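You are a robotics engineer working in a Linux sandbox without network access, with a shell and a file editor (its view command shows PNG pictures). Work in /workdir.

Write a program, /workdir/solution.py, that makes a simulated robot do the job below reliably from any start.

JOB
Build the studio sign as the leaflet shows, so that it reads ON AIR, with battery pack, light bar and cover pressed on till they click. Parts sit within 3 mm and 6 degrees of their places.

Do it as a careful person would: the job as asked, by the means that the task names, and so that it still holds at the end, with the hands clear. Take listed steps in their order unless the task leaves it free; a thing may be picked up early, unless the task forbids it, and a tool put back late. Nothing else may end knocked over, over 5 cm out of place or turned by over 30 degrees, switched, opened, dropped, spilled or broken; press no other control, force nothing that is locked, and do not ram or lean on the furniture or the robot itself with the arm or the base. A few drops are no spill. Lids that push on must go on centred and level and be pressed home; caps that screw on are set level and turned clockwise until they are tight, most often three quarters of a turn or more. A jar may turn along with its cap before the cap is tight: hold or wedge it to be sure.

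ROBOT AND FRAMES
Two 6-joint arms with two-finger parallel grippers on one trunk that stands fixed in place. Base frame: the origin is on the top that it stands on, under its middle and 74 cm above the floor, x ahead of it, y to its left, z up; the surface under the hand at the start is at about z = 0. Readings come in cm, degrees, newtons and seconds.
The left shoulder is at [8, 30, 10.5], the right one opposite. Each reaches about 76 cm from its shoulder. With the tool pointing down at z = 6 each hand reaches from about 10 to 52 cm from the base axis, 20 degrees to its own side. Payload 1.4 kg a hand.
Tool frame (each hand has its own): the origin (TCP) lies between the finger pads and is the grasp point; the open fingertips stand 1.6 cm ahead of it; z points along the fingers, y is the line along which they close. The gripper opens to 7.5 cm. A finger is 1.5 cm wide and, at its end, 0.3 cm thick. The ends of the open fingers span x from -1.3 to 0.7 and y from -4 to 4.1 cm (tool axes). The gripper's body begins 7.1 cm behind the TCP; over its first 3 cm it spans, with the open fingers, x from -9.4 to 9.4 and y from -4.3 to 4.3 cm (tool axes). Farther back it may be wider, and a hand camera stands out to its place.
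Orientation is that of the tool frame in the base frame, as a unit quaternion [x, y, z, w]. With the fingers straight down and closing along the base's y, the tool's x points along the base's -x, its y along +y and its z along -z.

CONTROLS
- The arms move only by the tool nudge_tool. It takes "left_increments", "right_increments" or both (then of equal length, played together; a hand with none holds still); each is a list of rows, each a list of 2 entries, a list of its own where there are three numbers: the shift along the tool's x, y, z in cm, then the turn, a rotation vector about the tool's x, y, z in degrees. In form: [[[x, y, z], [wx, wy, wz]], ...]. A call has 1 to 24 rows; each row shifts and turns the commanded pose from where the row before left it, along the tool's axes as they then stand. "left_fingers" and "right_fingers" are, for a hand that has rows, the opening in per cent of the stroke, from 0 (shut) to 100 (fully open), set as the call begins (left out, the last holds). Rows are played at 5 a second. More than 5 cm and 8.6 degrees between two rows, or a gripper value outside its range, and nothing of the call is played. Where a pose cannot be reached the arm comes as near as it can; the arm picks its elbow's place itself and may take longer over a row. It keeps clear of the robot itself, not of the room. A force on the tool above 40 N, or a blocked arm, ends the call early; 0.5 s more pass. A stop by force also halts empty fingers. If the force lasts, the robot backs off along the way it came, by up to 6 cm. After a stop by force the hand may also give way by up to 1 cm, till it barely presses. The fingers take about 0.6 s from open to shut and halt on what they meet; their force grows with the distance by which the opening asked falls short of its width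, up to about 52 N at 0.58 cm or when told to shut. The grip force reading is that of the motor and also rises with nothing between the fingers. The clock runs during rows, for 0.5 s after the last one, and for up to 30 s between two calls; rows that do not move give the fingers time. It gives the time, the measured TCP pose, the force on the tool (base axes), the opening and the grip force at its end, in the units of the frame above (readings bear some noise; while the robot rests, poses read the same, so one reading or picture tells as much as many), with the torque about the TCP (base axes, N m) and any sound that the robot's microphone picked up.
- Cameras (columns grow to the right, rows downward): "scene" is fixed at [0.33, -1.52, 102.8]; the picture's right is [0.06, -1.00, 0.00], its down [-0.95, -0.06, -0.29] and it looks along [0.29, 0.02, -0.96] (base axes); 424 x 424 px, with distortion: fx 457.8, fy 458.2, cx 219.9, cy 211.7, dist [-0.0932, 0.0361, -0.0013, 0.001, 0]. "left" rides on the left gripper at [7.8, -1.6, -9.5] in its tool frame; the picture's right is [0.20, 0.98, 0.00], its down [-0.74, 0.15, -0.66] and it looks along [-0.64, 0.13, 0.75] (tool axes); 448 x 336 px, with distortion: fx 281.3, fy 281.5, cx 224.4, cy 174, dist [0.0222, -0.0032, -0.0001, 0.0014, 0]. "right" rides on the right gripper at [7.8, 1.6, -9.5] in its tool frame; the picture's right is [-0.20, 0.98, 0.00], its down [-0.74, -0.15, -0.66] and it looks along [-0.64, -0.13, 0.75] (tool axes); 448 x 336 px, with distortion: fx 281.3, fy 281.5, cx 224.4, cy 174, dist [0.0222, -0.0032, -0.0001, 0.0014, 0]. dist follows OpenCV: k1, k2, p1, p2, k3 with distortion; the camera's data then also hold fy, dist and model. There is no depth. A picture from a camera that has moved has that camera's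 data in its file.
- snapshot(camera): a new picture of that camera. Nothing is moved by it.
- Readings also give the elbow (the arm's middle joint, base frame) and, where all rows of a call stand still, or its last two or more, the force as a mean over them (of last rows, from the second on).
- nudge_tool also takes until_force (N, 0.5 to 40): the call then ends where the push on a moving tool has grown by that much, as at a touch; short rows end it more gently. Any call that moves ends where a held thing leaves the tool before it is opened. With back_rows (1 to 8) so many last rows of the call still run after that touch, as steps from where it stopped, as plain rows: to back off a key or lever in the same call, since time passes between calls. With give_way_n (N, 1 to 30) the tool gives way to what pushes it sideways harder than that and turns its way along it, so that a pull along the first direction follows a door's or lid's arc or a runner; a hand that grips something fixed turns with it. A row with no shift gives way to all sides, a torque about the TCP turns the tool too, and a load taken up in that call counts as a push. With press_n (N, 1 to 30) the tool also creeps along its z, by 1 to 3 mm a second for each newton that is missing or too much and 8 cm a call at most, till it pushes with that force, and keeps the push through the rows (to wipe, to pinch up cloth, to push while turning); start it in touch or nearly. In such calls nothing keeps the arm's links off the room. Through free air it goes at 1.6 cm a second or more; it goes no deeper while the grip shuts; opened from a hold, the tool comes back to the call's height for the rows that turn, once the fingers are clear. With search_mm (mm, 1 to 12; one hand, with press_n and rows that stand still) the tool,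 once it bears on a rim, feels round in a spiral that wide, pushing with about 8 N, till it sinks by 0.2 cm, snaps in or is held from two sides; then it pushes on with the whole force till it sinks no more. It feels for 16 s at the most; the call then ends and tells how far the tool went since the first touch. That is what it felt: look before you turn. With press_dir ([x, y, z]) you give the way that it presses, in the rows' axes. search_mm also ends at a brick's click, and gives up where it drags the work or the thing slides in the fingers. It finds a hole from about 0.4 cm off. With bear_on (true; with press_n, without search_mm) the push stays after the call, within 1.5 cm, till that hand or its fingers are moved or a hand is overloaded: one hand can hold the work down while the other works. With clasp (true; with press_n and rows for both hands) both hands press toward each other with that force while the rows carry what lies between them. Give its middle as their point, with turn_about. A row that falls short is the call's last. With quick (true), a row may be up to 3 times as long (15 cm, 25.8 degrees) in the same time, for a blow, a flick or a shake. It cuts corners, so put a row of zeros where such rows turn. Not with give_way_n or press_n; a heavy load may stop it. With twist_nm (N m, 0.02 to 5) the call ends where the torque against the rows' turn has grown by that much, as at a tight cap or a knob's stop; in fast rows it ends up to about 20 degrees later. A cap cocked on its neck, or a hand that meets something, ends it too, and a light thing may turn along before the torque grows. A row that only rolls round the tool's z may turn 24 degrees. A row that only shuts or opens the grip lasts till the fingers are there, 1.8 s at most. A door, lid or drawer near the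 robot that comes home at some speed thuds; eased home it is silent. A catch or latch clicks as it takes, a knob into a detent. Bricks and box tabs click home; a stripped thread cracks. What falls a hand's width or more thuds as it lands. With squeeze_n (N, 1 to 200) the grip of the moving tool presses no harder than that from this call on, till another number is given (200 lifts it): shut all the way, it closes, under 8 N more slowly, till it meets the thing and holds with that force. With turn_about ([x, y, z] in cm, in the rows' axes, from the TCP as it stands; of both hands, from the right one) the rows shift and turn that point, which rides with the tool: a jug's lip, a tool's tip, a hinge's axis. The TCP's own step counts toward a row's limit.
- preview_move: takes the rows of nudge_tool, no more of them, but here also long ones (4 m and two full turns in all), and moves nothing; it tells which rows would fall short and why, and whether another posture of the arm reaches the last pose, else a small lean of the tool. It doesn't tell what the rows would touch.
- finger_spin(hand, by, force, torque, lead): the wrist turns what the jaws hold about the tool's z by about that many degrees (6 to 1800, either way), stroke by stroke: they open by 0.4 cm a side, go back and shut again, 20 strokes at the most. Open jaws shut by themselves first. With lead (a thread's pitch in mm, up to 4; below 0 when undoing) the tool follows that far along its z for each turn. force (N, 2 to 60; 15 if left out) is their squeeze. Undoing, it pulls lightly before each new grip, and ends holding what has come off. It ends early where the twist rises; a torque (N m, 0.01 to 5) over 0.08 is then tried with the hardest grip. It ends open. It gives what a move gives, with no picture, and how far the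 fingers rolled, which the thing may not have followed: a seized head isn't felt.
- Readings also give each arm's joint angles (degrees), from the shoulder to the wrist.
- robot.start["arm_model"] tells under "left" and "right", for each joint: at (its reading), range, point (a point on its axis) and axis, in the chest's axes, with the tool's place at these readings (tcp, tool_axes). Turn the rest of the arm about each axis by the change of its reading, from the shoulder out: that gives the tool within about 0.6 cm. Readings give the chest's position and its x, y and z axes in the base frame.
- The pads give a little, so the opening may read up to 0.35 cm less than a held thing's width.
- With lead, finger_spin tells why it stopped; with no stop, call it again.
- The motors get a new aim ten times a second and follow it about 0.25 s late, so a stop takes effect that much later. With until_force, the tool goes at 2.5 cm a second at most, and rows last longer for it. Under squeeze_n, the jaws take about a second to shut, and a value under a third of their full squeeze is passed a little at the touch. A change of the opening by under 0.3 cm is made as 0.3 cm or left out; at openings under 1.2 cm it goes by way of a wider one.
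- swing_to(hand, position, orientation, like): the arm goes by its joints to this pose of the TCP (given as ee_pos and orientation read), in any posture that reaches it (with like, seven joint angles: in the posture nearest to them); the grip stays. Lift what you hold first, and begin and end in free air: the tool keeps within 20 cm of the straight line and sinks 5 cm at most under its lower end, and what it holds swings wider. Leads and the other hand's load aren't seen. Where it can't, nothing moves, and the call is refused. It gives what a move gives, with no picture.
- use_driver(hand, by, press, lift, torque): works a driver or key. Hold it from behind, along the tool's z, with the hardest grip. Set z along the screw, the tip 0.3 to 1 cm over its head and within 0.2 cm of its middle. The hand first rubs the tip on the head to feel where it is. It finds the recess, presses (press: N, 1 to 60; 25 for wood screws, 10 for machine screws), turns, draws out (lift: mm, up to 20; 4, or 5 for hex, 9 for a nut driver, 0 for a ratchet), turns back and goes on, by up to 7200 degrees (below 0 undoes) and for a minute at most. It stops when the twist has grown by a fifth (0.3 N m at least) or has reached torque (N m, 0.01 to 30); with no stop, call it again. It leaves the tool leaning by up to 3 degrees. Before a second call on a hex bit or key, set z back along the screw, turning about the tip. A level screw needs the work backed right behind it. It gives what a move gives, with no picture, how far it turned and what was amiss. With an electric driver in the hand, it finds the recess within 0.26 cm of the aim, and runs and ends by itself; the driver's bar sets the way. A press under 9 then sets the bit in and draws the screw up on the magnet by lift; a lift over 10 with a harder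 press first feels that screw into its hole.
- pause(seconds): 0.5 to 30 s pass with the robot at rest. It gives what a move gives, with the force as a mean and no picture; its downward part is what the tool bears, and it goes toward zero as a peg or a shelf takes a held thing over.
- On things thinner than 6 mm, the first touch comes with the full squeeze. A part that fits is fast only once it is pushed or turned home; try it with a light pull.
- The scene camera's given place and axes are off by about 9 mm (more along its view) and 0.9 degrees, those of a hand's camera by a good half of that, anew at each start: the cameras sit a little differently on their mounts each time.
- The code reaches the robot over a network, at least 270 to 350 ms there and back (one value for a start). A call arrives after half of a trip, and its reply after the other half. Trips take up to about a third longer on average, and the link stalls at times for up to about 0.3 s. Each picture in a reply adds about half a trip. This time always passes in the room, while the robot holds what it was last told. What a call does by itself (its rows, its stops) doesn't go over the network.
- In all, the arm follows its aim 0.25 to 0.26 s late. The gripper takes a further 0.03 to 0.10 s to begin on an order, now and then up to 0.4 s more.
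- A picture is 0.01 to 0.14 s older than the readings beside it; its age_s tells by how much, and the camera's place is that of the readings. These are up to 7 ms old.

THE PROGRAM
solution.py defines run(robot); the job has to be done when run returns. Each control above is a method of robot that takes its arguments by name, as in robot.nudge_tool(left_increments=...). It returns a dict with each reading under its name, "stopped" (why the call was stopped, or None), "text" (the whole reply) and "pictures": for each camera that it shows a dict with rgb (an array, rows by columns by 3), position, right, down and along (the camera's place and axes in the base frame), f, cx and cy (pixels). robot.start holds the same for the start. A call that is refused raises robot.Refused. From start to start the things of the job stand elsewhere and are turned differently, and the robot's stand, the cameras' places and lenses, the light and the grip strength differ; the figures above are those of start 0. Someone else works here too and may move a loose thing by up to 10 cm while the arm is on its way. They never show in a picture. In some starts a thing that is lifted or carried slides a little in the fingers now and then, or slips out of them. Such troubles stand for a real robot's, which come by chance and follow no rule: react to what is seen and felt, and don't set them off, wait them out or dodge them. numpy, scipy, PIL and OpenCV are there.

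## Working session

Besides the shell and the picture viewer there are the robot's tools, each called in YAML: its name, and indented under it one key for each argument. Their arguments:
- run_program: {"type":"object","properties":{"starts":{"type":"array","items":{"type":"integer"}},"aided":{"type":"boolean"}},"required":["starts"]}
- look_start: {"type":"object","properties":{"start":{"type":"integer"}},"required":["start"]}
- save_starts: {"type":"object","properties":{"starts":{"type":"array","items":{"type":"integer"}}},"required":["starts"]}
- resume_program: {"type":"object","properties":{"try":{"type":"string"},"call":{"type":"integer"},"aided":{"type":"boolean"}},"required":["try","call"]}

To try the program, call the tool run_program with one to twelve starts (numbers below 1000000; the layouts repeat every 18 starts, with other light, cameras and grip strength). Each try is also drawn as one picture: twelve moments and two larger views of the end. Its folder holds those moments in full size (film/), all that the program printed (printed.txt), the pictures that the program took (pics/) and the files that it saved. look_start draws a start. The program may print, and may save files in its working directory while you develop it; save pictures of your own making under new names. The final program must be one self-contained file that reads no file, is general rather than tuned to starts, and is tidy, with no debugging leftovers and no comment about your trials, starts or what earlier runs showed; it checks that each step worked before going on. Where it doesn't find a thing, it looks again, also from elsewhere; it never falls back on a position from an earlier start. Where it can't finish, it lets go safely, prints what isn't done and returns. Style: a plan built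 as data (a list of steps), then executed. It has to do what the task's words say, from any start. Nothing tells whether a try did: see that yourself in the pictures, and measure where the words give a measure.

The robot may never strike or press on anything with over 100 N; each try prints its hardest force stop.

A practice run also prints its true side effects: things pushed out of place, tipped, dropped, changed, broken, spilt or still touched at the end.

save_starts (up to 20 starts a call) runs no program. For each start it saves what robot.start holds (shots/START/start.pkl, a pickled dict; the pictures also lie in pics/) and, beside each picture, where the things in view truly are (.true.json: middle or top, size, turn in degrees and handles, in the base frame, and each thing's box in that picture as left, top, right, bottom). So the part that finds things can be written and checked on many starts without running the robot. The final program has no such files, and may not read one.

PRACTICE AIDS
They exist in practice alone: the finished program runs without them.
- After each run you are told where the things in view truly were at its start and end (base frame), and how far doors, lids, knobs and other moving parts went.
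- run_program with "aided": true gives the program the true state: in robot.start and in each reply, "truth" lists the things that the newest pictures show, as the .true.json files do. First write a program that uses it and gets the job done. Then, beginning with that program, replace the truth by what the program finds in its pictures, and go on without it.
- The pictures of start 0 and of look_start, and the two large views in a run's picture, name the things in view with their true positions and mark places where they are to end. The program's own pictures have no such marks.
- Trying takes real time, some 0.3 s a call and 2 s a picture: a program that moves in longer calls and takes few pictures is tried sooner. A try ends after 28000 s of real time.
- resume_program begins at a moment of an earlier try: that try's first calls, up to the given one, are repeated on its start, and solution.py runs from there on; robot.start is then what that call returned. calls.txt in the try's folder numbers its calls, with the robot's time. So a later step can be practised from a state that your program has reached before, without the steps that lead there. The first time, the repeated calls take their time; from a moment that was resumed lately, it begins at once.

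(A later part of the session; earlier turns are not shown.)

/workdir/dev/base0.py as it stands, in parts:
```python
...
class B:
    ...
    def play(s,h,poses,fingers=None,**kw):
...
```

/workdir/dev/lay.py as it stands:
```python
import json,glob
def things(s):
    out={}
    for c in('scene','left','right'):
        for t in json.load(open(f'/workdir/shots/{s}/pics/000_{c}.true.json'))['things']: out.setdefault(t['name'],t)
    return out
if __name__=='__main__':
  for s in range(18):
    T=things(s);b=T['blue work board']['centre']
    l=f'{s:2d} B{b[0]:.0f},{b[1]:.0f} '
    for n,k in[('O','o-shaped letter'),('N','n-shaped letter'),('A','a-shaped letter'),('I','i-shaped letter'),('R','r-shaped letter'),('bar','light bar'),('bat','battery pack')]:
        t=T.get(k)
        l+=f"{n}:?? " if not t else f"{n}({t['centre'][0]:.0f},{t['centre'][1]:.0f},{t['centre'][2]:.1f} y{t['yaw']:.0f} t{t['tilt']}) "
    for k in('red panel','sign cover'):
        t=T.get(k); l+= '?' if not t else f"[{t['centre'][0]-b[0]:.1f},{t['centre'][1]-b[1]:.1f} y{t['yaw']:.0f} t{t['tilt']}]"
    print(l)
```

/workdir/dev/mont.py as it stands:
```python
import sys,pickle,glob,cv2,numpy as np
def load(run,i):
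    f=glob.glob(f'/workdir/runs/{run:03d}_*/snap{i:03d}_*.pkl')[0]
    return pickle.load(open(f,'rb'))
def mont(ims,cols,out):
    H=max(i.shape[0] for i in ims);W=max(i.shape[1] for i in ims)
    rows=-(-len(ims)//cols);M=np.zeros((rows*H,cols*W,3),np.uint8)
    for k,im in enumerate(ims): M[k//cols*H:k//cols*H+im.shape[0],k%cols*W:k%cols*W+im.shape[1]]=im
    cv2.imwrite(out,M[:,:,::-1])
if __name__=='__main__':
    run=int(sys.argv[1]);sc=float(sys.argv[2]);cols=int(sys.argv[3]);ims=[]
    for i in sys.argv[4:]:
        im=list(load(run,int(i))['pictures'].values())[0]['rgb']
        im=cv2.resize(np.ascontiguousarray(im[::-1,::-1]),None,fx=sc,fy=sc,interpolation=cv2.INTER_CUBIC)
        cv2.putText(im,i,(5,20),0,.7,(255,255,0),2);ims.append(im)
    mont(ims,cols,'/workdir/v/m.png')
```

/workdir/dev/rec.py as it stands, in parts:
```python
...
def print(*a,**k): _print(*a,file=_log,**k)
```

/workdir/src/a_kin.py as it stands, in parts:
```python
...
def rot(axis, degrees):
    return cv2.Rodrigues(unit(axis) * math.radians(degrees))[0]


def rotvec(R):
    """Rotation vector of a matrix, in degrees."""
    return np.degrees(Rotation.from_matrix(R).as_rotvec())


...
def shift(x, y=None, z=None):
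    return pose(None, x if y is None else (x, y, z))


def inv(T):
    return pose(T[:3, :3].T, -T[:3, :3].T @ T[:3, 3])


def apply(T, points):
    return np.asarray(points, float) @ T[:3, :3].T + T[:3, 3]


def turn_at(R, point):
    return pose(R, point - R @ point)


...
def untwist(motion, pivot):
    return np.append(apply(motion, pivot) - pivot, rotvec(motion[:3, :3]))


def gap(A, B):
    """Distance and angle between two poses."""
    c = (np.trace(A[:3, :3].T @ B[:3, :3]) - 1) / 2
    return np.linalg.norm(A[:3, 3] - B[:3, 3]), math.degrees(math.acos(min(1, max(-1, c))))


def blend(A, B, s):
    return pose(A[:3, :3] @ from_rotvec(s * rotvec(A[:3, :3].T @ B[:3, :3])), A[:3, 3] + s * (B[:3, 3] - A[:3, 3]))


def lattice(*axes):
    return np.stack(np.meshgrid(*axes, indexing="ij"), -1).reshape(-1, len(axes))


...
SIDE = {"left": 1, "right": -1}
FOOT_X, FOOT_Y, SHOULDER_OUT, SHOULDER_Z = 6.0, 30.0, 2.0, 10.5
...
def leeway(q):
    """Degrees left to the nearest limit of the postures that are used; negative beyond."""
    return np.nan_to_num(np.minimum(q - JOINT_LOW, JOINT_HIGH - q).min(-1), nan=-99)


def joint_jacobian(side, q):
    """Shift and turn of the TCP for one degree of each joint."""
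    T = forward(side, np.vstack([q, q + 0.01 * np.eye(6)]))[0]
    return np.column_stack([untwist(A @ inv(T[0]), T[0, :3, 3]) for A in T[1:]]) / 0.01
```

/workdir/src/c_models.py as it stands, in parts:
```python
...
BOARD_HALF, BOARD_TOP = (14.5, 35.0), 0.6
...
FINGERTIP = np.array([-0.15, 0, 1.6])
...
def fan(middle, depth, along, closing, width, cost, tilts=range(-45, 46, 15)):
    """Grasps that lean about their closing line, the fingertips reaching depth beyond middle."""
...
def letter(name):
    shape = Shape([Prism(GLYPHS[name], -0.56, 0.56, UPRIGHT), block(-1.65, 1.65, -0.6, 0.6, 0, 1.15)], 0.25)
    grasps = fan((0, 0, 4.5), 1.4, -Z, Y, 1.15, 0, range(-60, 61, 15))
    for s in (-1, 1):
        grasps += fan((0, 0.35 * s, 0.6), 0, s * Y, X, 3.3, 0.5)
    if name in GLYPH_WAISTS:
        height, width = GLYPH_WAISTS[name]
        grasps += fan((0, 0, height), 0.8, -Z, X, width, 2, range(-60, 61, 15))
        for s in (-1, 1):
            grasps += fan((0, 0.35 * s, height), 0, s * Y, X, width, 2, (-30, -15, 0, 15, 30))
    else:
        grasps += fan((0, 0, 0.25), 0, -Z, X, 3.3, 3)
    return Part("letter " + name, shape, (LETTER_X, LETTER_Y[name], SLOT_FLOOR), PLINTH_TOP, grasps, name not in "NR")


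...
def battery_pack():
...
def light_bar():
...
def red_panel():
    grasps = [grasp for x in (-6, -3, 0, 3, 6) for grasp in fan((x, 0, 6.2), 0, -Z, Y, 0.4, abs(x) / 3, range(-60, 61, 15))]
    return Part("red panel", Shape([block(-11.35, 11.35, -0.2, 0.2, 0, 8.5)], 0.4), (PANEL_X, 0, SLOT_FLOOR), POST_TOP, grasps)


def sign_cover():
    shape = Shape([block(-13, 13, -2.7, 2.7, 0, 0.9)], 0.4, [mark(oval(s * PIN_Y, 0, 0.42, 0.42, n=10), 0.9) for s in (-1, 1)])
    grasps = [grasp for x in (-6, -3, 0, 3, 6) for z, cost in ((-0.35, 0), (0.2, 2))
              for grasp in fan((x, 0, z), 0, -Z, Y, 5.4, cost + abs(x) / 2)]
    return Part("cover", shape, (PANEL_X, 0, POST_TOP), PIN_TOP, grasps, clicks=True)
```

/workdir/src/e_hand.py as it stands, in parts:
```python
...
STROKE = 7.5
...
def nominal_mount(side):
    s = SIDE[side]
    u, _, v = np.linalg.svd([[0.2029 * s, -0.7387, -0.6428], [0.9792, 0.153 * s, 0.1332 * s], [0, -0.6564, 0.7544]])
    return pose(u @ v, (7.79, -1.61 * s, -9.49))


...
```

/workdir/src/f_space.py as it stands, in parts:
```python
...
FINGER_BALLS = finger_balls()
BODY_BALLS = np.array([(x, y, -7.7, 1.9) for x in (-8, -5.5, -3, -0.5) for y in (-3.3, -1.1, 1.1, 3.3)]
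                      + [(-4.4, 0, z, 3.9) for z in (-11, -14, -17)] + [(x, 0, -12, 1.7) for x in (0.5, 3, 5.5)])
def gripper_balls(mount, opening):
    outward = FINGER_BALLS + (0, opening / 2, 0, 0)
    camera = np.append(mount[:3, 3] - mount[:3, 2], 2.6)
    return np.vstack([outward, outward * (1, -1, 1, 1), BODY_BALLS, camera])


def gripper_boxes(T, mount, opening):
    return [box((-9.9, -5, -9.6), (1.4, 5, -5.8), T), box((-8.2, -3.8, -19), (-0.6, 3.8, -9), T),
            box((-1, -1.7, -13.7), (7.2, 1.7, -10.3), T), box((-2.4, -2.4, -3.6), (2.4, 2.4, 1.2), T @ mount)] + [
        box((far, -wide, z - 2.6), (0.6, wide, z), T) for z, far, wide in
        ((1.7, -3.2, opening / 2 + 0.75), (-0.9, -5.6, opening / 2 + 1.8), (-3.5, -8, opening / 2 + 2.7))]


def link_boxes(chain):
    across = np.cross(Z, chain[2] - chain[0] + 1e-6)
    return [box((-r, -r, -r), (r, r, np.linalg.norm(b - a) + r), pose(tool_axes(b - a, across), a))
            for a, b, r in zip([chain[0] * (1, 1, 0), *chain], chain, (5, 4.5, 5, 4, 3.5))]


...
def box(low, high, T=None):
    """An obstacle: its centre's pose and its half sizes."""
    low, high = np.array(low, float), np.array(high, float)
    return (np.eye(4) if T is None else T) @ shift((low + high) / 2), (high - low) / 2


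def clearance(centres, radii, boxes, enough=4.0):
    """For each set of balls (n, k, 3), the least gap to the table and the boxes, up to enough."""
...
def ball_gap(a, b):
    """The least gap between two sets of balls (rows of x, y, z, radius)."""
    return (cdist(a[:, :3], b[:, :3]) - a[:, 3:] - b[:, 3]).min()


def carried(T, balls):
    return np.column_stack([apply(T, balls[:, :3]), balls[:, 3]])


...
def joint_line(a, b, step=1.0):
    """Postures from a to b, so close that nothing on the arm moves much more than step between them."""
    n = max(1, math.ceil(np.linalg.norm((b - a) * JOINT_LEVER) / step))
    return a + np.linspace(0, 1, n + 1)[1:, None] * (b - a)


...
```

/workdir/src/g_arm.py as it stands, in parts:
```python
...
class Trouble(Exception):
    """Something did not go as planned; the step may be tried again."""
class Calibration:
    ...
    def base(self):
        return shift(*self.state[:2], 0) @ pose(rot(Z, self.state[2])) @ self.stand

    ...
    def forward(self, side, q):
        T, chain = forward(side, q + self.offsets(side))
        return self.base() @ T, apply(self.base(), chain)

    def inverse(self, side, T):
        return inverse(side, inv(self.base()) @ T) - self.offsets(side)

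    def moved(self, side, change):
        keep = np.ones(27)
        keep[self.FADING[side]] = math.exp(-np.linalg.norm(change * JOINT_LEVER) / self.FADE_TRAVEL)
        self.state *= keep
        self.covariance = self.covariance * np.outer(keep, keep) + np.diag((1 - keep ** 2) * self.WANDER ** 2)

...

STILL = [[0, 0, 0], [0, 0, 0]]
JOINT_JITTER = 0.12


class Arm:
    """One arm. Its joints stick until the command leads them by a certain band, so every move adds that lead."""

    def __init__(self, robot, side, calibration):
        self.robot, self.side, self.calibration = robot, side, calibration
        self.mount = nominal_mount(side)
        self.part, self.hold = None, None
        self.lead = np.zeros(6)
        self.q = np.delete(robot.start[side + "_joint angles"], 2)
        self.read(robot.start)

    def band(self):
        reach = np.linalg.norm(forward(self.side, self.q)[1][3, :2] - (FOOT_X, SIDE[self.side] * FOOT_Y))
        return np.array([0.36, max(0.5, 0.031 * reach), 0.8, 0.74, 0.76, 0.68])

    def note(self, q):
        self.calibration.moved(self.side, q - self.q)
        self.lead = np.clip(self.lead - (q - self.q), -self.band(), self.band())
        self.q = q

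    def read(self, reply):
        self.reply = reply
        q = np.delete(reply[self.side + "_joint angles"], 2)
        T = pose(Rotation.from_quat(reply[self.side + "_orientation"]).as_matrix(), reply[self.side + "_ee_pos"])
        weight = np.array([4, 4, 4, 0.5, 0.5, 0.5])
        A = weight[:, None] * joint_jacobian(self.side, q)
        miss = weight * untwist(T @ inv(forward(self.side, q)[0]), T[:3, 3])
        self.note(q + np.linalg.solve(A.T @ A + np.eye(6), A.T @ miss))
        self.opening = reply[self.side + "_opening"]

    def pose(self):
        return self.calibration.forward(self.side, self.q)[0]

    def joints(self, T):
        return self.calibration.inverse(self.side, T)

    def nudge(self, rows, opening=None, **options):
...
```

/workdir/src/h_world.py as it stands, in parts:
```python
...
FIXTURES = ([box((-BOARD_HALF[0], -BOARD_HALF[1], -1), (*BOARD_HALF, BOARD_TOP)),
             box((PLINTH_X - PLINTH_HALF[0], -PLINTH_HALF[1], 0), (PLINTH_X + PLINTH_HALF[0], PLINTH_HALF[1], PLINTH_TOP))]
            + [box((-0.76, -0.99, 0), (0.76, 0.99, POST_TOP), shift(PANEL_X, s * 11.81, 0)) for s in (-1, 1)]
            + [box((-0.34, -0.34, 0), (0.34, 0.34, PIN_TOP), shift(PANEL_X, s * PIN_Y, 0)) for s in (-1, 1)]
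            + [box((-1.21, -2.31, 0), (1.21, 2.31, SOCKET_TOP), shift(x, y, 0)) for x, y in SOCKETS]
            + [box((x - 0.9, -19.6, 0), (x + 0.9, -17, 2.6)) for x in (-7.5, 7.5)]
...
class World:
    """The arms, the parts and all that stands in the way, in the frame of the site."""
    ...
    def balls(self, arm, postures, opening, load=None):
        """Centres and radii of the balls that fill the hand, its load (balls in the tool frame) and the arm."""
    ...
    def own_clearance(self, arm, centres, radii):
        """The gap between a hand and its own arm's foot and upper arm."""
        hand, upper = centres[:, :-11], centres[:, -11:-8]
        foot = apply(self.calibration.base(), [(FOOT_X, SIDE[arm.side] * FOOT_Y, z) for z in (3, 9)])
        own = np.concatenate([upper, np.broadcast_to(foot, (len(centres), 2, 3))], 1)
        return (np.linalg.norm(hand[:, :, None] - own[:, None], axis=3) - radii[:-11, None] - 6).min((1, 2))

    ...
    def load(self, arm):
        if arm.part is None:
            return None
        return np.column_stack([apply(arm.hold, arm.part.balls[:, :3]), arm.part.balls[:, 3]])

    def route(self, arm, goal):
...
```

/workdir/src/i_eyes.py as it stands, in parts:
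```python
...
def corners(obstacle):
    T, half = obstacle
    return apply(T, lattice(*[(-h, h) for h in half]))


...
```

```bash
cd /workdir; python3 - <<'E'
p='/workdir/src/g_arm.py';s=open(p).read()
s=s[:s.index('STILL = ')]+'''STILL = [[0, 0, 0], [0, 0, 0]]
BACKLASH = np.array([0.175, 0.1, 0.05, 0.07, 0.14, 0.05])
JOINT_JITTER = np.array([0.08, 0.25, 0.2, 0.14, 0.14, 0.14])


class Arm:
    """One arm. Its joints stick until the command leads them by a certain band, so every move adds that lead."""

    def __init__(self, robot, side, calibration):
        self.robot, self.side, self.calibration = robot, side, calibration
        self.mount = nominal_mount(side)
        self.part, self.hold, self.grasp = None, None, None
        self.lead, self.heading = np.zeros(6), np.zeros(6)
        self.q = np.delete(robot.start[side + "_joint angles"], 2)
        self.read(robot.start)

    def band(self):
        reach = np.linalg.norm(forward(self.side, self.q)[1][3, :2] - (FOOT_X, SIDE[self.side] * FOOT_Y))
        return np.array([0.36, max(0.5, 0.031 * reach), 0.8, 0.74, 0.76, 0.68]) + BACKLASH

    def note(self, motors):
        """Takes in the motors' angles; the links follow them with some play."""
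        q = np.clip(self.q, motors - BACKLASH, motors + BACKLASH)
        self.calibration.moved(self.side, q - self.q)
        self.lead = self.lead - (q - self.q)
        self.q = q

    def read(self, reply):
        self.reply = reply
        q = np.delete(reply[self.side + "_joint angles"], 2)
        T = pose(Rotation.from_quat(reply[self.side + "_orientation"]).as_matrix(), reply[self.side + "_ee_pos"])
        weight = np.array([4, 4, 4, 0.5, 0.5, 0.5])
        A = weight[:, None] * joint_jacobian(self.side, q)
        miss = weight * untwist(T @ inv(forward(self.side, q)[0]), T[:3, 3])
        self.note(q + np.linalg.solve(A.T @ A + np.eye(6), A.T @ miss))
        self.opening = reply[self.side + "_opening"]

    def pose(self):
        return self.calibration.forward(self.side, self.q)[0]

    def joints(self, T):
        return self.calibration.inverse(self.side, T)

    def nudge(self, rows, opening=None, **options):
        if opening is not None:
            options[self.side + "_fingers"] = float(np.clip(100 * opening / STROKE, 0, 100))
        self.read(self.robot.nudge_tool(**{self.side + "_increments": rows}, **options))
        return self.reply

    def command(self, aims, **options):
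        """Plays rows that take the joints' command through the aims; tells whether all of them were played."""
        dense = [self.q + self.lead]
        for aim in aims:
            distance, angle = gap(*forward(self.side, np.array([dense[-1], aim]))[0])
            dense += list(np.linspace(dense[-1], aim, 1 + max(1, math.ceil(max(distance / 4.7, angle / 8.2))))[1:])
        for batch in np.array_split(np.arange(1, len(dense)), math.ceil((len(dense) - 1) / 24)):
            T = forward(self.side, np.array(dense[batch[0] - 1:batch[-1] + 1]))[0]
            steps = [inv(A) @ B for A, B in zip(T, T[1:])]
            self.lead = self.lead + dense[batch[-1]] - dense[batch[0] - 1]
            if self.nudge([[S[:3, 3].tolist(), rotvec(S[:3, :3]).tolist()] for S in steps], **options)["stopped"]:
                self.lead, self.heading = np.zeros(6), np.zeros(6)
                return False
        return True

    def follow(self, postures, rest=1, touching=False, **options):
        """Takes the joints through the postures. In free air, whatever lead remains is known to be the band."""
        aims, before, band = [], self.q, self.band()
        for q in postures:
            self.heading = np.where(np.abs(q - before) > 0.01, np.sign(q - before), self.heading)
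            aims.append(q + self.heading * band)
            before = q
        done = self.command(aims + aims[-1:] * rest, **options)
        if not touching:
            self.lead = self.heading * self.band()
        return done

    def sweep(self, corners, speed=3.2, **options):
        """Runs along a path in joint space, starting and ending gently."""
        line = np.vstack([self.q] + [joint_line(a, b, 0.5) for a, b in zip([self.q] + corners[1:], corners[1:])])
        T = forward(self.side, line)[0]
        cost = [max(d / speed, a / (2.1 * speed), 1e-6) for d, a in (gap(A, B) for A, B in zip(T, T[1:]))]
        clock = np.append(0, np.cumsum(cost))
        n = math.ceil(clock[-1] + 2.5)
        pace = np.minimum(np.minimum(np.arange(1, n + 1) / 2, np.arange(n, 0, -1) / 3.5), 1)
        ticks = np.cumsum(pace) / pace.sum() * clock[-1]
        return self.follow(np.column_stack([np.interp(ticks, clock, joint) for joint in line.T]), **options)

    def slide(self, goal, step=0.7, **options):
        """Takes the tool along a straight line."""
        start = self.pose()
        distance, angle = gap(start, goal)
        n = max(1, math.ceil(max(distance / step, angle / (4 * step))))
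        postures = self.joints(np.array([blend(start, goal, (i + 1) / n) for i in range(n)]))
        if leeway(postures).min() < -2:
            raise Trouble("a straight move is out of reach")
        if not self.follow(postures, **options):
            raise Trouble(f"the {self.side} arm was stopped: {self.reply['stopped']}")

    def settle(self, goal, points, tolerance, tries=5):
        """Brings points (tool frame) to where the goal pose has them, moving as few joints as will do."""
        for attempt in range(tries + 1):
            T = self.calibration.forward(self.side, np.vstack([self.q, self.q + 0.01 * np.eye(6)]))[0]
            places = np.array([apply(A, points).ravel() for A in T])
            miss = apply(goal, points).ravel() - places[0]
            error = np.linalg.norm(miss.reshape(-1, 3), axis=1).max()
            if error < tolerance or attempt == tries:
                return error
            J = (places[1:] - places[0]).T / 0.01
            options = []
            for used in lattice(*[(0, 1)] * 6)[1:]:
                change = np.linalg.lstsq(J * used, miss, rcond=None)[0] * used
                jitter = JOINT_JITTER * used * np.where(change * self.heading > 0, 0.6, 1)
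                options.append((((miss - J @ change) ** 2).sum() + ((J * jitter) ** 2).sum(), change))
            self.follow([self.q + min(options, key=lambda option: option[0])[1]])

    def fingers(self, opening, **options):
        return self.nudge([STILL], opening, **options)

    def boxes(self, q=None):
        """The arm as obstacles."""
        T, chain = self.calibration.forward(self.side, self.q if q is None else q)
        return gripper_boxes(T, self.mount, self.opening) + link_boxes(chain)
'''
open(p,'w').write(s)
p='/workdir/src/h_world.py';s=open(p).read()
s=s.replace('''        return np.column_stack([apply(arm.hold, arm.part.balls[:, :3]), arm.part.balls[:, 3]])
''','''        return carried(arm.hold, arm.part.balls)
''')
open(p,'w').write(s)
E
cat > src/j_plan.py <<'E'


# ---------------------------------------------------------------- choosing hands and grasps

LIFT, RELEASE_GAP = 3.0, 1.0
APPROACH_GAPS = ((2.4, 0), (1.3, 1.5))
MEETING_TURNS = Rotation.random(1500, random_state=1).as_matrix()
MEETING_PLACES = lattice((24, 31), (-9, 0, 9), (21, 28))


def stand_off(part, grasp):
    """How far the hand goes back from a grasp until its fingertips are well clear of the part."""
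    return apply(inv(grasp.T), part.shape.corners)[:, 2].min().clip(-4.5, 0) * -1 + 3.6


class Option:
    """One way of doing a move, with its cost."""

    def __init__(self, cost, arm, grasp, **details):
        self.cost, self.arm, self.grasp = cost, arm, grasp
        self.__dict__.update(details)


def cheapest(options):
    return min(options, key=lambda option: option.cost, default=None)


class Planner:
    """Works out which hand takes a part, how, and whether it must be set down or handed over on its way."""

    def __init__(self, world):
        self.world = world

    def strain(self, arm, tools):
        """A cost for each run of tool poses (..., k, 4, 4); infinite where one is out of reach."""
        spare = leeway(arm.joints(tools)).min(-1)
        return np.where(spare > 2, 12 / np.maximum(spare, 2), np.inf)

    def tightness(self, arm, tools, opening, obstacles):
        """A cost for poses that lead away from a part, the first of them at the part; infinite where one collides."""
        centres, radii, _ = self.world.balls(arm, arm.joints(tools), opening)
        radii = radii + 0.6 * (radii > 1.5)
        room = np.minimum(clearance(centres, radii, obstacles, 2), self.world.own_clearance(arm, centres, radii))
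        return math.inf if room.min() < 0.1 or room[-1] < 0.6 else 1.2 / (room[1:].min() + 0.15)

    def ways_in(self, part, grasp, place):
        back = stand_off(part, grasp)
        return np.array([place @ grasp.T @ shift(0, 0, -d) for d in (0, 1, (1 + back) / 2, back)])

    def pick(self, arm, part, grasp, place, obstacles):
        tools = self.ways_in(part, grasp, place)
        if tools[0, 2, 2] > -0.3:
            return None
        cost = grasp.cost + self.strain(arm, np.vstack([tools, [shift(0, 0, LIFT) @ tools[0]]]))
        for extra, penalty in APPROACH_GAPS if np.isfinite(cost) else ():
            opening = min(STROKE, grasp.width + extra)
            total = cost + penalty + self.tightness(arm, tools, opening, obstacles)
            if np.isfinite(total):
                return Option(total, arm, grasp, opening=opening)
        return None

    def put(self, arm, part, grasp, place, rise, obstacles):
        """The cost of lowering the part onto a place from rise above it, letting go and drawing back."""
        down = np.array([shift(0, 0, h) @ place @ grasp.T for h in (0, 1, rise / 2, rise)])
        away = self.ways_in(part, grasp, place)
        cost = grasp.cost + self.strain(arm, np.vstack([down, away]))
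        for tools, opening in ((away, grasp.width + RELEASE_GAP), (down, grasp.width)):
            if np.isfinite(cost):
                cost += self.tightness(arm, tools, opening, obstacles) / 2
        return cost

    def picks(self, part, place):
        obstacles = self.world.obstacles([part])
        found = [self.pick(arm, part, grasp, place, obstacles) for arm in self.world.arms.values() for grasp in part.grasps]
        return [option for option in found if option]

    def seatings(self, part, holds=None):
        obstacles = self.world.obstacles([part])
        holds = holds or [(arm, grasp) for arm in self.world.arms.values() for grasp in part.grasps]
        found = [cheapest(Option(self.put(arm, part, grasp, seat, part.depth + 2, obstacles) + 1.5 * grasp.cost,
                                 arm, grasp, seat=seat) for seat in part.seats)
                 for arm, grasp in holds if grasp.T[2, 2] < -0.3]
        return [option for option in found if np.isfinite(option.cost)]

    def spots(self, part):
        """Free upright places on the board or the table."""
        reach = np.linalg.norm(part.shape.high[:2])
        points = lattice(np.arange(-24, 12, 2.5), np.arange(-32, 33, 2.5))
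        beyond = (np.abs(points) - BOARD_HALF).max(1)
        points = np.column_stack([points, np.where(beyond < 0, BOARD_TOP, 0)])[np.abs(beyond) > min(reach, 2) + 0.7]
        turns = np.array([pose(rot(Z, turn)) for turn in range(0, 360, 20)])
        places = np.array([shift(point) @ turns for point in points]).reshape(-1, 4, 4)
        feeler = np.array([(x, 0, 2.2) for x in np.linspace(-1, 1, 1 + 2 * int(reach / 3)) * (reach > 3) * reach])
        centres = feeler @ places[:, :3, :3].transpose(0, 2, 1) + places[:, None, :3, 3]
        obstacles = [b for b in self.world.obstacles([part]) if b is not FIXTURES[0]]
        return places[clearance(centres + (0, 0, 0.8), np.full(len(feeler), 2.9), obstacles) > 0]

    def relay(self, part, firsts, lasts):
        """The best of the first holds for setting the part down so that one of the last holds can take it up."""
        places, obstacles = self.spots(part), self.world.obstacles([part])
        firsts, lasts = [sorted((o for o in options if o.grasp.T[2, 2] < -0.3), key=lambda o: o.cost)[:14]
                         for options in (firsts, lasts)]
        if not (len(places) and firsts and lasts):
            return None
        tables = [np.array([o.cost + self.strain(o.arm, (places @ o.grasp.T @ shift(0, 0, -2))[:, None]) for o in options])
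                  for options in (firsts, lasts)]
        hope = tables[0].min(0) + tables[1].min(0)
        best = None
        for k in np.argsort(hope)[:60]:
            if not hope[k] < (best.cost - 1.5 if best else math.inf):
                break
            first = cheapest(Option(firsts[i].cost + self.put(firsts[i].arm, part, firsts[i].grasp, places[k], LIFT, obstacles),
                                    firsts[i].arm, firsts[i].grasp) for i in np.argsort(tables[0][:, k])[:3])
            onward = [(lasts[i].cost, self.pick(lasts[i].arm, part, lasts[i].grasp, places[k], obstacles))
                      for i in np.argsort(tables[1][:, k])[:3]]
            cost = first.cost + min([c + option.cost for c, option in onward if option], default=math.inf)
            if cost < (best.cost if best else math.inf):
                best = Option(cost, first.arm, first.grasp, move="set down", place=places[k])
        return best

    def hand_gap(self, part, giver, taker):
        """The least gap between two hands on one part, while the one comes and the other leaves."""
        def hand(option, extra, back):
            return carried(option.grasp.T @ shift(0, 0, -back), gripper_balls(option.arm.mount, option.grasp.width + extra))

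        holding, taking = hand(giver, 0, 0), hand(taker, 0, 0)
        return min([ball_gap(holding, hand(taker, APPROACH_GAPS[0][0], back)) for back in (0, 2.5)]
                   + [ball_gap(taking, hand(giver, RELEASE_GAP, back)) for back in (0, 2.5)])

    def meeting(self, part, giver, taker, places, hope, obstacles):
        """The first of the places where both arms are clear of each other and of the room."""
        for k in np.argsort(hope)[:25]:
            if np.isinf(hope[k]):
                break
            tools = [self.ways_in(part, o.grasp, places[k])[[0, -1]] for o in (giver, taker)]
            if np.isinf(self.strain(giver.arm, tools[0]) + self.strain(taker.arm, tools[1])):
                continue
            postures = [o.arm.joints(T) for o, T in zip((giver, taker), tools)]
            links = [link_boxes(self.world.calibration.forward(o.arm.side, q[0])[1]) for o, q in zip((giver, taker), postures)]
            if all(self.world.room(o.arm, q, o.grasp.width + 2, obstacles + other).min() > 2.5
                   for o, q, other in zip((giver, taker), postures, links[::-1])):
                return k
        return None

    def hand_over(self, part, givers, takers):
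        """The best pair of holds, and a place in the air where the part can go from the one to the other."""
        places = np.tile(np.eye(4), (len(MEETING_PLACES), len(MEETING_TURNS), 1, 1))
        places[..., :3, :3] = MEETING_TURNS
        places[..., :3, 3] = MEETING_PLACES[:, None] - MEETING_TURNS @ part.middle
        places = (self.world.calibration.base() @ places).reshape(-1, 4, 4)
        obstacles, tables, best = self.world.obstacles([part]), {}, None

        def table(option):
            if option not in tables:
                tools = places @ option.grasp.T
                tables[option] = self.strain(option.arm, tools[:, None]) + 2 * (1 + tools[:, 2, 2]) ** 2
            return tables[option]

        pairs = sorted(((a.cost + b.cost, a, b) for a in givers for b in takers if a.arm is not b.arm), key=lambda p: p[0])
        for cost, giver, taker in pairs[:1500]:
            if best and cost + 3 > best.cost:
                break
            between = self.hand_gap(part, giver, taker)
            if between > 0.5:
                hope = table(giver) + table(taker)
                cost += 2 / between
                if cost + hope.min() < (best.cost if best else math.inf):
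                    k = self.meeting(part, giver, taker, places, hope, obstacles)
                    if k is not None and cost + hope[k] < (best.cost if best else math.inf):
                        best = Option(cost + hope[k], giver.arm, giver.grasp, move="hand over", place=places[k], taker=taker)
        return best

    def next_move(self, part, holds):
        """Of the holds that the part may be in, the best, with what to do next: seat, set down or hand over."""
        seatings = self.seatings(part)
        direct = [Option(hold.cost + s.cost, s.arm, s.grasp, move="seat", seat=s.seat) for hold in holds
                  for s in ([s for s in seatings if (s.arm, s.grasp) == (hold.arm, hold.grasp)]
                            if hold.grasp in part.grasps else self.seatings(part, [(hold.arm, hold.grasp)]))]
        options = [cheapest(direct)] if direct else []
        floor = cheapest(seatings).cost + cheapest(holds).cost if seatings and holds else math.inf
        for search, effort in ((self.relay, 4), (self.hand_over, 5)):
            if floor + effort + 2 < min([option.cost for option in options], default=math.inf):
                option = search(part, holds, seatings)
                if option:
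                    option.cost += effort
                    options.append(option)
        if not options:
            anyhow = [Option(g.cost + 3 * (1 + g.T[2, 2]), arm, g) for arm in self.world.arms.values() for g in part.grasps]
            options = [self.hand_over(part, holds, [o for o in anyhow if o.grasp.T[2, 2] < -0.6])
                       or self.hand_over(part, holds, anyhow)]
        if options[0] is None:
            raise Trouble(f"no way to take the {part.name} to its place")
        return cheapest(options)
E
cat > dev/plantest.py <<'E'
exec(open('/workdir/dev/common.py').read())
from lay import things
NAMES={'battery pack':'battery pack','light bar':'light bar',**{'letter '+c:c.lower()+'-shaped letter' for c in 'ONRIA'},'red panel':'red panel','cover':'sign cover'}
def make_parts(): return [battery_pack(),light_bar()]+[letter(c) for c in 'ONRIA']+[red_panel(),sign_cover()]
def truth_poses(part,t,b):
    ce=np.array(t['centre'])-b
    if t['tilt']<45: Rs=[rot(Z,t['yaw']+k) for k in(0,180)]
    else: Rs=[rot(Z,t['yaw']+k)@rot(X,90+s*(t['tilt']-90))@rot(Z,m) for k in(0,180) for m in(0,180) for s in ((1,-1) if t['tilt']>92 else (1,))]
    return [pose(R,ce)@shift(-part.middle) for R in Rs]
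def surroundings(y): return [box((-.2,y-21.5,0),(15,y+21.5,30),pose(rot(Y,27),(16,0,0))),box((36,-150,0),(50,150,100)),box((7.3,37,0),(18,120,7.5)),box((14,52,0),(40,120,28)),box((-16,-62,0),(14,-37,15))]
if __name__=='__main__':
  class R: pass
  for s in map(int,sys.argv[1:]):
    r=R();r.start=pickle.load(open(f'/workdir/shots/{s}/start.pkl','rb'));w=World(r);tr=things(s);b=np.array(tr['blue work board']['centre'])*(1,1,0)
    w.calibration.stand=shift(-b);w.surroundings=surroundings(tr['studio sign leaflet']['centre'][1]-b[1] if 'studio sign leaflet' in tr else 0)
    for p in make_parts():
        if NAMES[p.name] in tr: P=truth_poses(p,tr[NAMES[p.name]],b);p.pose=P[np.random.default_rng(s).integers(len(P))];w.parts[p.name]=p
    pl=Planner(w);line=f'{s}: '
    for p in w.parts.values():
        t=time.time();line+=p.name.split()[-1]+'['
        try:
            holds=pl.picks(p,p.pose)
            for k in range(5):
                m=pl.next_move(p,holds);line+=f"{m.arm.side[0]}{m.grasp.width:.1f}{m.move[:3]}{m.cost:.0f} "
                if m.move=='seat': break
                if m.move=='set down': p.pose=m.place;holds=pl.picks(p,p.pose)
                else: holds=[Option(0,m.taker.arm,m.taker.grasp)]
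        except Trouble as x: line+=f'FAIL({len(holds)}) '
        p.pose=p.seats[0];line+=f'{time.time()-t:.0f}s] '
    print(line,flush=True)
E
python3 dev/plantest.py 0 1 2 2>&1 | tail
```

```text
0: pack[r2.6sea3 0s] bar[l2.2han18 r1.4sea9 0s] O[l1.1sea3 0s] N[l1.1sea3 0s] R[l1.1set9 r1.1sea3 0s] I[FAIL(0) 0s] A[FAIL(0) 0s] panel[r0.4sea3 0s] cover[r5.4sea3 0s] 
1: pack[r2.6sea3 0s] bar[l1.4sea9 0s] O[l1.1sea3 0s] N[FAIL(0) 0s] R[l3.3han14 r1.1sea2 0s] I[l1.1sea3 0s] A[l1.1sea4 0s] panel[r0.4sea3 0s] cover[r5.4sea3 0s] 
2: pack[r3.2sea3 0s] bar[r2.2han15 l1.4sea6 0s] O[l1.1set10 l1.1sea3 1s] N[l1.1sea4 0s] R[l1.1set9 r1.1sea3 0s] I[l3.3han11 r1.1sea1 0s] A[l1.1sea3 0s] panel[r0.4sea3 0s] cover[r5.4sea3 0s] 
```

```bash
cd /workdir; cat > dev/t1.py <<'E'
__name__='x';exec(open('/workdir/dev/plantest.py').read())
class R: pass
s=int(sys.argv[1]);name=sys.argv[2]
r=R();r.start=pickle.load(open(f'/workdir/shots/{s}/start.pkl','rb'));w=World(r);tr=things(s);b=np.array(tr['blue work board']['centre'])*(1,1,0)
w.calibration.stand=shift(-b);w.surroundings=surroundings(tr['studio sign leaflet']['centre'][1]-b[1] if 'studio sign leaflet' in tr else 0)
for p in make_parts():
    if NAMES[p.name] in tr: P=truth_poses(p,tr[NAMES[p.name]],b);p.pose=P[np.random.default_rng(s).integers(len(P))];w.parts[p.name]=p
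pl=Planner(w);p=w.parts[name];arm=w.arms['left'];obs=w.obstacles([p])
print(p.pose)
for g in p.grasps:
    T=pl.ways_in(p,g,p.pose)
    if T[0,2,2]>-.3: continue
    q=arm.joints(T);lw=leeway(q)
    if lw.min()<-50: continue
    c,rr,_=w.balls(arm,q,g.width+1.3);rr=rr+.6*(rr>1.5);gaps=[clearance(c,rr,[o]) for o in obs];k=np.argmin([x.min() for x in gaps])
    print(g.width,T[0,:3,2],q[0].round(),lw.round(),clearance(c,rr,[]),gaps[k],obs[k][0][:3,3])
E
python3 dev/t1.py 0 'letter I'; python3 dev/t1.py 0 'letter A';
```

```text
[[-0.24  0.02 -0.97 21.99]
 [ 0.97  0.   -0.24 26.3 ]
 [ 0.   -1.   -0.02  0.65]
 [ 0.    0.    0.    1.  ]]
3.3 [ 0.02  0.   -1.  ] [  11.   49.   58.   71.   90. -155.] [-37. -37. -37. -37.] [0.28 1.28 2.58 3.88] [-0.99 -0.98 -0.98 -0.82] [29.4  -0.2  10.01]
3.3 [ 0.27  0.07 -0.96] [  13.   36.   86.   44.   97. -153.] [-35. -35. -35. -35.] [0.29 1.25 2.74 4.  ] [-1.13 -0.62 -0.02  0.48] [29.4  -0.2  10.01]
3.3 [ 0.5   0.12 -0.86] [  16.   29.  106.   18.  105. -154.] [-36. -35. -35. -34.] [0.29 1.15 2.92 4.  ] [-0.51 -0.1   0.55  1.23] [29.4  -0.2  10.01]
3.3 [ 0.7   0.17 -0.69] [  18.   28.  120.  -10.  113. -156.] [-38. -38. -36. -35.] [-0.97 -0.28  1.47  3.21] [-2.46 -1.77  0.06  2.32] [ 8.5  26.5   0.74]
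3.3 [ 0.7   0.17 -0.69] [ 14.  29. 102.   6. 110.  20.] [48. 47. 44. 43.] [-0.43  0.26  2.01  3.75] [-1.03 -0.34  1.41  3.15] [ 0.   0.  -0.2]
3.3 [ 0.5   0.12 -0.86] [ 12.  38.  80.  33. 103.  22.] [48. 49. 49. 49.] [0.27 1.13 2.9  4.  ] [-1.13 -0.97 -0.56  0.49] [29.4  -0.2  10.01]
3.3 [ 0.27  0.07 -0.96] [ 9. 55. 48. 63. 96. 22.] [16. 15. 14. 12.] [0.28 1.24 2.74 4.  ] [-1.28 -0.93 -0.91 -0.5 ] [29.4  -0.2  10.01]
2.15 [ 0.5   0.12 -0.86] [  19.   24.  116.   14.  106. -151.] [-33. -32. -32. -31.] [-0.42  0.43  1.59  2.75] [-0.42  0.31  1.18  2.16] [ 0.   0.  -0.2]
2.15 [ 0.7   0.17 -0.69] [  22.   25.  129.  -13.  115. -153.] [-35. -35. -34. -33.] [-1.68 -0.98 -0.03  0.93] [-2.28 -1.58 -0.63  0.33] [ 0.   0.  -0.2]
2.15 [ 0.85  0.21 -0.48] [  24.   33.  137.  -45.  122. -159.] [-41. -41. -40. -39.] [-4.68 -4.2  -3.53 -2.86] [-4.68 -4.2  -3.53 -3.14] [ 0.   0.  -0.2]
2.15 [ 0.85  0.21 -0.48] [ 20.  23. 127. -26. 119.  18.] [23. 22. 20. 18.] [-4.79 -4.3  -3.64 -2.97] [-4.79 -4.3  -3.76 -3.57] [ 0.   0.  -0.2]
2.15 [ 0.7   0.17 -0.69] [ 17.  24. 112.   3. 112.  22.] [38. 37. 36. 35.] [-1.14 -0.44  0.52  1.47] [-1.74 -1.04 -0.08  0.87] [ 0.   0.  -0.2]
2.15 [ 0.5   0.12 -0.86] [ 14.  31.  93.  28. 104.  24.] [57. 56. 56. 55.] [-0.44  0.42  1.57  2.73] [-0.66 -0.01  1.    1.78] [29.4  -0.2  10.01]
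2.15 [ 0.02  0.   -1.  ] [  13.   39.   77.   63.   90. -153.] [-35. -35. -35. -35.] [0.21 1.21 2.51 3.81] [0.21 1.21 2.47 3.57] [ 0.   0.  -0.2]
2.15 [ 0.27  0.07 -0.96] [  16.   28.   99.   39.   98. -151.] [-33. -32. -32. -32.] [0.21 1.18 2.43 3.68] [0.21 1.18 2.08 3.15] [ 0.   0.  -0.2]
2.15 [ 0.5   0.12 -0.86] [  20.   22.  116.   15.  107. -150.] [-32. -32. -31. -31.] [0.21 1.07 2.18 3.3 ] [0.14 0.79 1.66 2.7 ] [ 0.   0.  -0.2]
2.15 [ 0.5   0.12 -0.86] [ 14.  30.  94.  29. 104.  25.] [56. 56. 56. 54.] [0.2  1.05 2.17 3.28] [-0.17  0.56  1.57  2.03] [29.4  -0.2  10.01]
2.15 [ 0.27  0.07 -0.96] [11. 43. 70. 53. 97. 24.] [35. 33. 31. 29.] [0.21 1.17 2.42 3.67] [-1.09 -0.78 -0.78 -0.41] [29.4  -0.2  10.01]
[[-0.59  0.01 -0.81 20.43]
 [ 0.81  0.01 -0.59 33.9 ]
 [ 0.   -1.   -0.02  0.65]
 [ 0.    0.    0.    1.  ]]
3.3 [ 0.01  0.01 -1.  ] [   4.   45.   66.   68.   91. -140.] [-22. -22. -22. -22.] [0.28 1.28 2.58 3.88] [-0.24 -0.18  0.13  0.51] [12.65 78.5   3.75]
3.3 [ 0.22  0.16 -0.96] [   8.   35.   88.   46.  101. -137.] [-19. -19. -19. -18.] [0.29 1.25 2.75 4.  ] [-0.15  0.21  1.23  2.52] [ 7.4 32.   3.5]
3.3 [ 0.42  0.3  -0.86] [  12.   30.  104.   24.  112. -137.] [-19. -18. -17. -16.] [0.29 1.15 2.92 4.  ] [-1.1  -1.18 -0.59  0.95] [ 7.4 32.   3.5]
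3.3 [ 0.58  0.42 -0.69] [  15.   30.  116.    1.  124. -139.] [-21. -20. -18. -15.] [-0.97 -0.28  1.47  3.21] [-2.46 -1.77 -0.02  1.9 ] [ 8.5  26.5   0.74]
3.3 [ 0.58  0.42 -0.69] [  9.  29. 101.  14. 120.  35.] [48. 47. 46. 45.] [-0.43  0.26  2.01  3.76] [-1.8  -0.99  1.05  3.28] [ 8.5  26.5   0.74]
3.3 [ 0.42  0.3  -0.86] [  5.  36.  83.  36. 110.  37.] [51. 50. 47. 44.] [0.27 1.13 2.91 4.  ] [-0.16  0.04  1.05  2.15] [12.65 78.5   3.75]
3.3 [ 0.22  0.16 -0.96] [  1.  49.  58.  60. 100.  36.] [26. 26. 24. 21.] [0.28 1.24 2.74 4.  ] [-0.33 -0.08  0.31  0.86] [12.65 78.5   3.75]
3.3 [ 0.58  0.42 -0.69] [  15.   30.  116.    1.  124. -139.] [-21. -20. -18. -15.] [-1.05 -0.35  1.39  3.14] [-2.54 -1.84 -0.1   1.84] [ 8.5  26.5   0.74]
3.3 [ 0.71  0.51 -0.48] [  17.   36.  125.  -28.  135. -147.] [-29. -28. -24. -20.] [-4.22 -3.73 -2.32 -0.91] [-4.22 -3.73 -2.92 -1.51] [ 0.   0.  -0.2]
3.3 [ 0.71  0.51 -0.48] [ 13.  27. 116. -13. 131.  29.] [34. 33. 30. 28.] [-4.32 -3.84 -2.43 -1.02] [-4.32 -3.84 -3.03 -1.62] [ 0.   0.  -0.2]
3.3 [ 0.58  0.42 -0.69] [  9.  29. 101.  13. 121.  35.] [47. 47. 46. 45.] [-0.51  0.19  1.93  3.68] [-1.85 -1.04  1.01  3.25] [ 8.5  26.5   0.74]
```

```bash
cd /workdir; python3 - <<'E'
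p='/workdir/src/f_space.py';s=open(p).read()
s=s.replace("[(x, y, -7.7, 1.9) for x in (-8, -5.5, -3, -0.5) for y in (-3.3, -1.1, 1.1, 3.3)]","[(x, y, -7.9, 1.8) for x in (-7.7, -5.3, -2.9, -0.6) for y in (-2.7, 0, 2.7)]")
open(p,'w').write(s)
p='/workdir/src/c_models.py';s=open(p).read()
s=s.replace('''        grasps += fan((0, 0.35 * s, 0.6), 0, s * Y, X, 3.3, 0.5)
''','''        grasps += fan((0, 0.35 * s, 0.6), 0, s * Y, X, 3.3, 0.5)
        grasps += fan((-1.1 * (name == "N"), 0.35 * s, 2.9), 0, s * Y, Z, 5.8, 4, (-30, -15, 0, 15, 30))
''')
open(p,'w').write(s)
p='/workdir/src/j_plan.py';s=open(p).read()
s=s.replace('''APPROACH_GAPS = ((2.4, 0), (1.3, 1.5))
''','''APPROACH_GAP = 2.4
PICK_STYLES = ((APPROACH_GAP, 0, 0), (1.3, 0, 1.5), (1.3, 6, 5), (1.3, -6, 5), (1.1, 12, 10), (1.1, -12, 10))
''').replace("APPROACH_GAPS[0][0]","APPROACH_GAP")
s=s.replace("radii + 0.6 * (radii > 1.5)","radii + 0.4 * (radii > 1.5)").replace("room[-1] < 0.6","room[-1] < 0.4")
a=s.index("    def ways_in");b=s.index("    def put")
s=s[:a]+'''    def ways_in(self, part, grasp, place, lean=np.eye(4)):
        back = stand_off(part, grasp)
        return np.array([place @ grasp.T @ lean @ shift(0, 0, -d) for d in (0, 1, (1 + back) / 2, back)])

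    def pick(self, arm, part, grasp, place, obstacles, styles=PICK_STYLES):
        """The grasp as an option, with a narrower opening or a sideways lean if the room calls for it."""
        if (place @ grasp.T)[2, 2] > -0.3:
            return None
        best = None
        for extra, angle, penalty in styles:
            if best and grasp.cost + penalty > best.cost:
                break
            opening = min(STROKE, grasp.width + extra)
            lean = turn_at(rot(X, angle), FINGERTIP) @ shift(0, 0, -opening / 2 * math.sin(math.radians(abs(angle))))
            tools = self.ways_in(part, grasp, place, lean)
            cost = grasp.cost + penalty + self.strain(arm, np.vstack([tools, [shift(0, 0, LIFT) @ tools[0]]]))
            if np.isfinite(cost):
                cost += self.tightness(arm, tools, opening, obstacles)
            if cost < (best.cost if best else math.inf):
                best = Option(cost, arm, grasp, opening=opening, lean=lean)
        return best

'''+s[b:]
s=s.replace('''    def spots(self, part):
        """Free upright places on the board or the table."""''','''    def spots(self, part, attitude):
        """Free places on the board or the table for the part, turned about the vertical from an attitude."""''')
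s=s.replace('''        reach = np.linalg.norm(part.shape.high[:2])
''','''        resting = pose(attitude) @ shift(-part.middle)
        resting[2, 3] -= apply(resting, part.shape.corners)[:, 2].min()
        reach = np.linalg.norm(apply(resting, part.shape.corners)[:, :2], axis=1).max()
''')
s=s.replace('''        feeler = np.array([(x, 0, 2.2) for x in np.linspace(-1, 1, 1 + 2 * int(reach / 3)) * (reach > 3) * reach])
''','''        feeler = np.unique(np.round(apply(resting, part.balls[:, :3]) * (1, 1, 0) / 1.5) * 1.5, axis=0) + (0, 0, 2.4)
''')
s=s.replace("        return places[clearance(centres + (0, 0, 0.8), np.full(len(feeler), 2.9), obstacles) > 0]","        return places[clearance(centres, np.full(len(feeler), 2.3), obstacles) > 0] @ resting")
s=s.replace("min(reach, 2) + 0.7","min(reach, 3.5) + 0.7")
s=s.replace('''    def relay(self, part, firsts, lasts):''','''    def relay(self, part, firsts, lasts, attitude=np.eye(3)):''').replace("self.spots(part), ","self.spots(part, attitude), ")
s=s.replace("        firsts, lasts = [sorted((o for o in options if o.grasp.T[2, 2] < -0.3), key=lambda o: o.cost)[:14]\n","        firsts, lasts = [sorted((o for o in options if attitude[2] @ o.grasp.T[:3, 2] < -0.3), key=lambda o: o.cost)[:14]\n")
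s=s.replace("places[k], obstacles))\n                      for i","places[k], obstacles, PICK_STYLES[:1]))\n                      for i")
a=s.index("        if not options:\n            anyhow");b=s.index("        if options[0] is None")
s=s[:a]+'''        if not options:
            anyhow = [Option(g.cost, arm, g) for arm in self.world.arms.values() for g in part.grasps]
            sides = [np.eye(3)] + [rot(axis, angle) for axis in (X, Y) for angle in (-90, 90)]
            attitude = max(sides, key=lambda R: R[2] @ part.pose[2, :3])
            options = [self.hand_over(part, holds, [o for o in anyhow if o.grasp.T[2, 2] < -0.6])
                       or self.relay(part, holds, anyhow, attitude) or self.hand_over(part, holds, anyhow)]
'''+s[b:]
open(p,'w').write(s)
E
(python3 dev/plantest.py 0 1 2 3 4 5 6 7 8 > /tmp/a.txt 2>&1 & python3 dev/plantest.py 9 10 11 12 13 14 15 16 17 >/tmp/b.txt 2>&1; wait; cat /tmp/a.txt /tmp/b.txt | sed 's/ 0s\]/]/g')
```

```text
0: pack[r2.6sea3] bar[l2.2han15 r1.4sea6 1s] O[l1.1sea3] N[l1.1sea3] R[l1.1set9 r1.1sea3] I[l2.1set15 r1.1sea3 1s] A[l3.3han18 r1.1sea1 1s] panel[r0.4sea3] cover[r5.4sea3 1s] 
1: pack[r2.6sea3] bar[l1.4sea8] O[l1.1sea3] N[l3.3han17 r1.1sea2] R[l3.3han14 r1.1sea2 1s] I[l1.1sea3] A[l1.1sea3] panel[r0.4sea3] cover[r5.4sea3 1s] 
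2: pack[r3.2sea3] bar[l2.2han16 r1.4sea6 1s] O[l1.1set10 l1.1sea3 1s] N[l1.1sea4] R[l1.1set9 r1.1sea3 1s] I[l3.3han11 r1.1sea1] A[l1.1sea3] panel[r0.4sea3] cover[r5.4sea3 1s] 
3: pack[r2.6sea2] bar[l2.2han15 r1.4sea6 1s] O[l1.1sea3] N[l1.1sea5] R[l3.3han18 r1.1sea2] I[l3.3han11 r1.1sea1 1s] A[l1.1sea3] panel[r0.4sea3] cover[r5.4sea3 1s] 
4: pack[r2.6sea2] bar[r2.2han15 l1.4sea6 1s] O[l3.3han18 r1.1sea3 1s] N[l1.1set10 l1.1sea3 1s] R[r1.1set9 r1.1sea3 1s] I[l1.1sea5] A[l1.1set8 r1.1sea2 1s] panel[r0.4sea4] cover[r5.4sea4 1s] 
5: pack[l2.6sea3] bar[r1.4sea9] O[r1.1sea4] N[l1.1sea5] R[l1.1set9 r1.1sea3] I[l1.1sea4] A[l1.1sea4] panel[r0.4sea3] cover[r5.4sea3 1s] 
6: pack[r3.2sea3] bar[r2.2han16 l1.4sea7 1s] O[r1.1sea4] N[r1.1sea3] R[r1.1set9 r1.1sea3 1s] I[r1.1sea4] A[r1.1set9 r1.1sea3] panel[r0.4sea14 1s] cover[r5.4sea5] 
7: pack[r3.2sea3] bar[r2.2han15 l1.4sea6 1s] O[l1.1sea4] N[r1.1set9 l1.1sea3 1s] R[l1.1set9 r1.1sea3 1s] I[l1.1sea3] A[l5.8han17 r3.3han8 l5.8han6 r3.3han8 l5.8han6 1s] panel[r0.4sea3] cover[r5.4sea3 1s] 
8: pack[r2.6sea3] bar[r2.2han16 l1.4sea7 1s] O[r1.1sea5] N[l1.1sea3] R[l1.1set10 r1.1sea3 1s] I[r1.1set10 r1.1sea3 1s] A[l1.1set9 r1.1sea3] panel[r0.4sea14 1s] cover[r5.4sea5] 
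9: pack[r2.6sea2] bar[r2.2han15 l1.4sea6 1s] O[l1.1sea3] N[l1.1sea3] R[l3.3han11 r1.1sea2 1s] I[l1.1sea3] A[l5.8han22 r3.3han8 l5.8han6 r3.3han8 l5.8han6 2s] panel[r0.4sea3] cover[r5.4sea3 1s] 
10: pack[r3.2sea3] bar[r2.2han15 l1.4sea6 1s] O[l1.1sea4] N[l1.1set9 l1.1sea3 1s] R[r1.1set10 r1.1sea3 1s] I[l1.1sea4] A[l3.3han5 r1.1set8 r1.1sea2 1s] panel[r0.4sea3] cover[r5.4sea3 1s] 
11: pack[r2.6sea2] bar[r2.2han16 l1.4sea7 1s] O[r1.1set10 r1.1sea4 1s] N[l1.1sea4] R[r1.1sea4] I[r1.1set10 r1.1sea3 1s] A[r1.1sea3] panel[r0.4sea14 1s] cover[r5.4sea5] 
12: pack[r2.6set9 l2.6sea2 1s] bar[l2.2han15 r1.4sea6 1s] O[l1.1sea3] N[l3.3han18 r1.1sea2] R[l1.1set10 r1.1sea3 1s] I[l1.1sea3] A[l1.1sea4] panel[r0.4sea3] cover[r5.4sea3 1s] 
13: bar[l2.2han12 r1.4sea2 1s] O[l1.1sea3] N[l1.1sea3] R[l1.1set9 r1.1sea3] I[l1.1sea3] A[l1.1sea4] panel[r0.4sea3] cover[r5.4sea3 1s] 
14: pack[r2.6sea2] bar[l2.2han15 r1.4sea6 1s] O[r3.3han16 l1.1sea2 1s] N[l3.3han16 r1.1sea2 1s] R[l1.1set10 r1.1sea3 1s] I[l3.3han11 r1.1sea1 1s] A[l1.1sea3] panel[r0.4sea4] cover[r5.4sea3 1s] 
15: pack[r2.6sea2] bar[r2.2han15 l1.4sea6 1s] O[l1.1sea3] N[l3.3han16 r1.1sea2] R[l1.1set9 r1.1sea3] I[l1.1sea3] A[l3.3han17 r1.1sea1 1s] panel[r0.4sea4] cover[r5.4sea3 1s] 
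16: pack[r2.6sea2] bar[r2.2han16 l1.4sea6 1s] O[l1.1set9 l1.1sea3 1s] N[l1.1sea2] I[l1.1sea2] A[l1.1sea4] panel[r0.4sea3] cover[r5.4sea3 1s] 
17: pack[r2.6sea3] bar[r2.2han15 l1.4sea6 1s] O[l1.1sea4] N[l1.1sea2] R[l1.1set10 r1.1sea3 1s] I[l1.1sea3] A[l1.1sea3] panel[r0.4sea4] cover[r5.4sea3 1s] 
```

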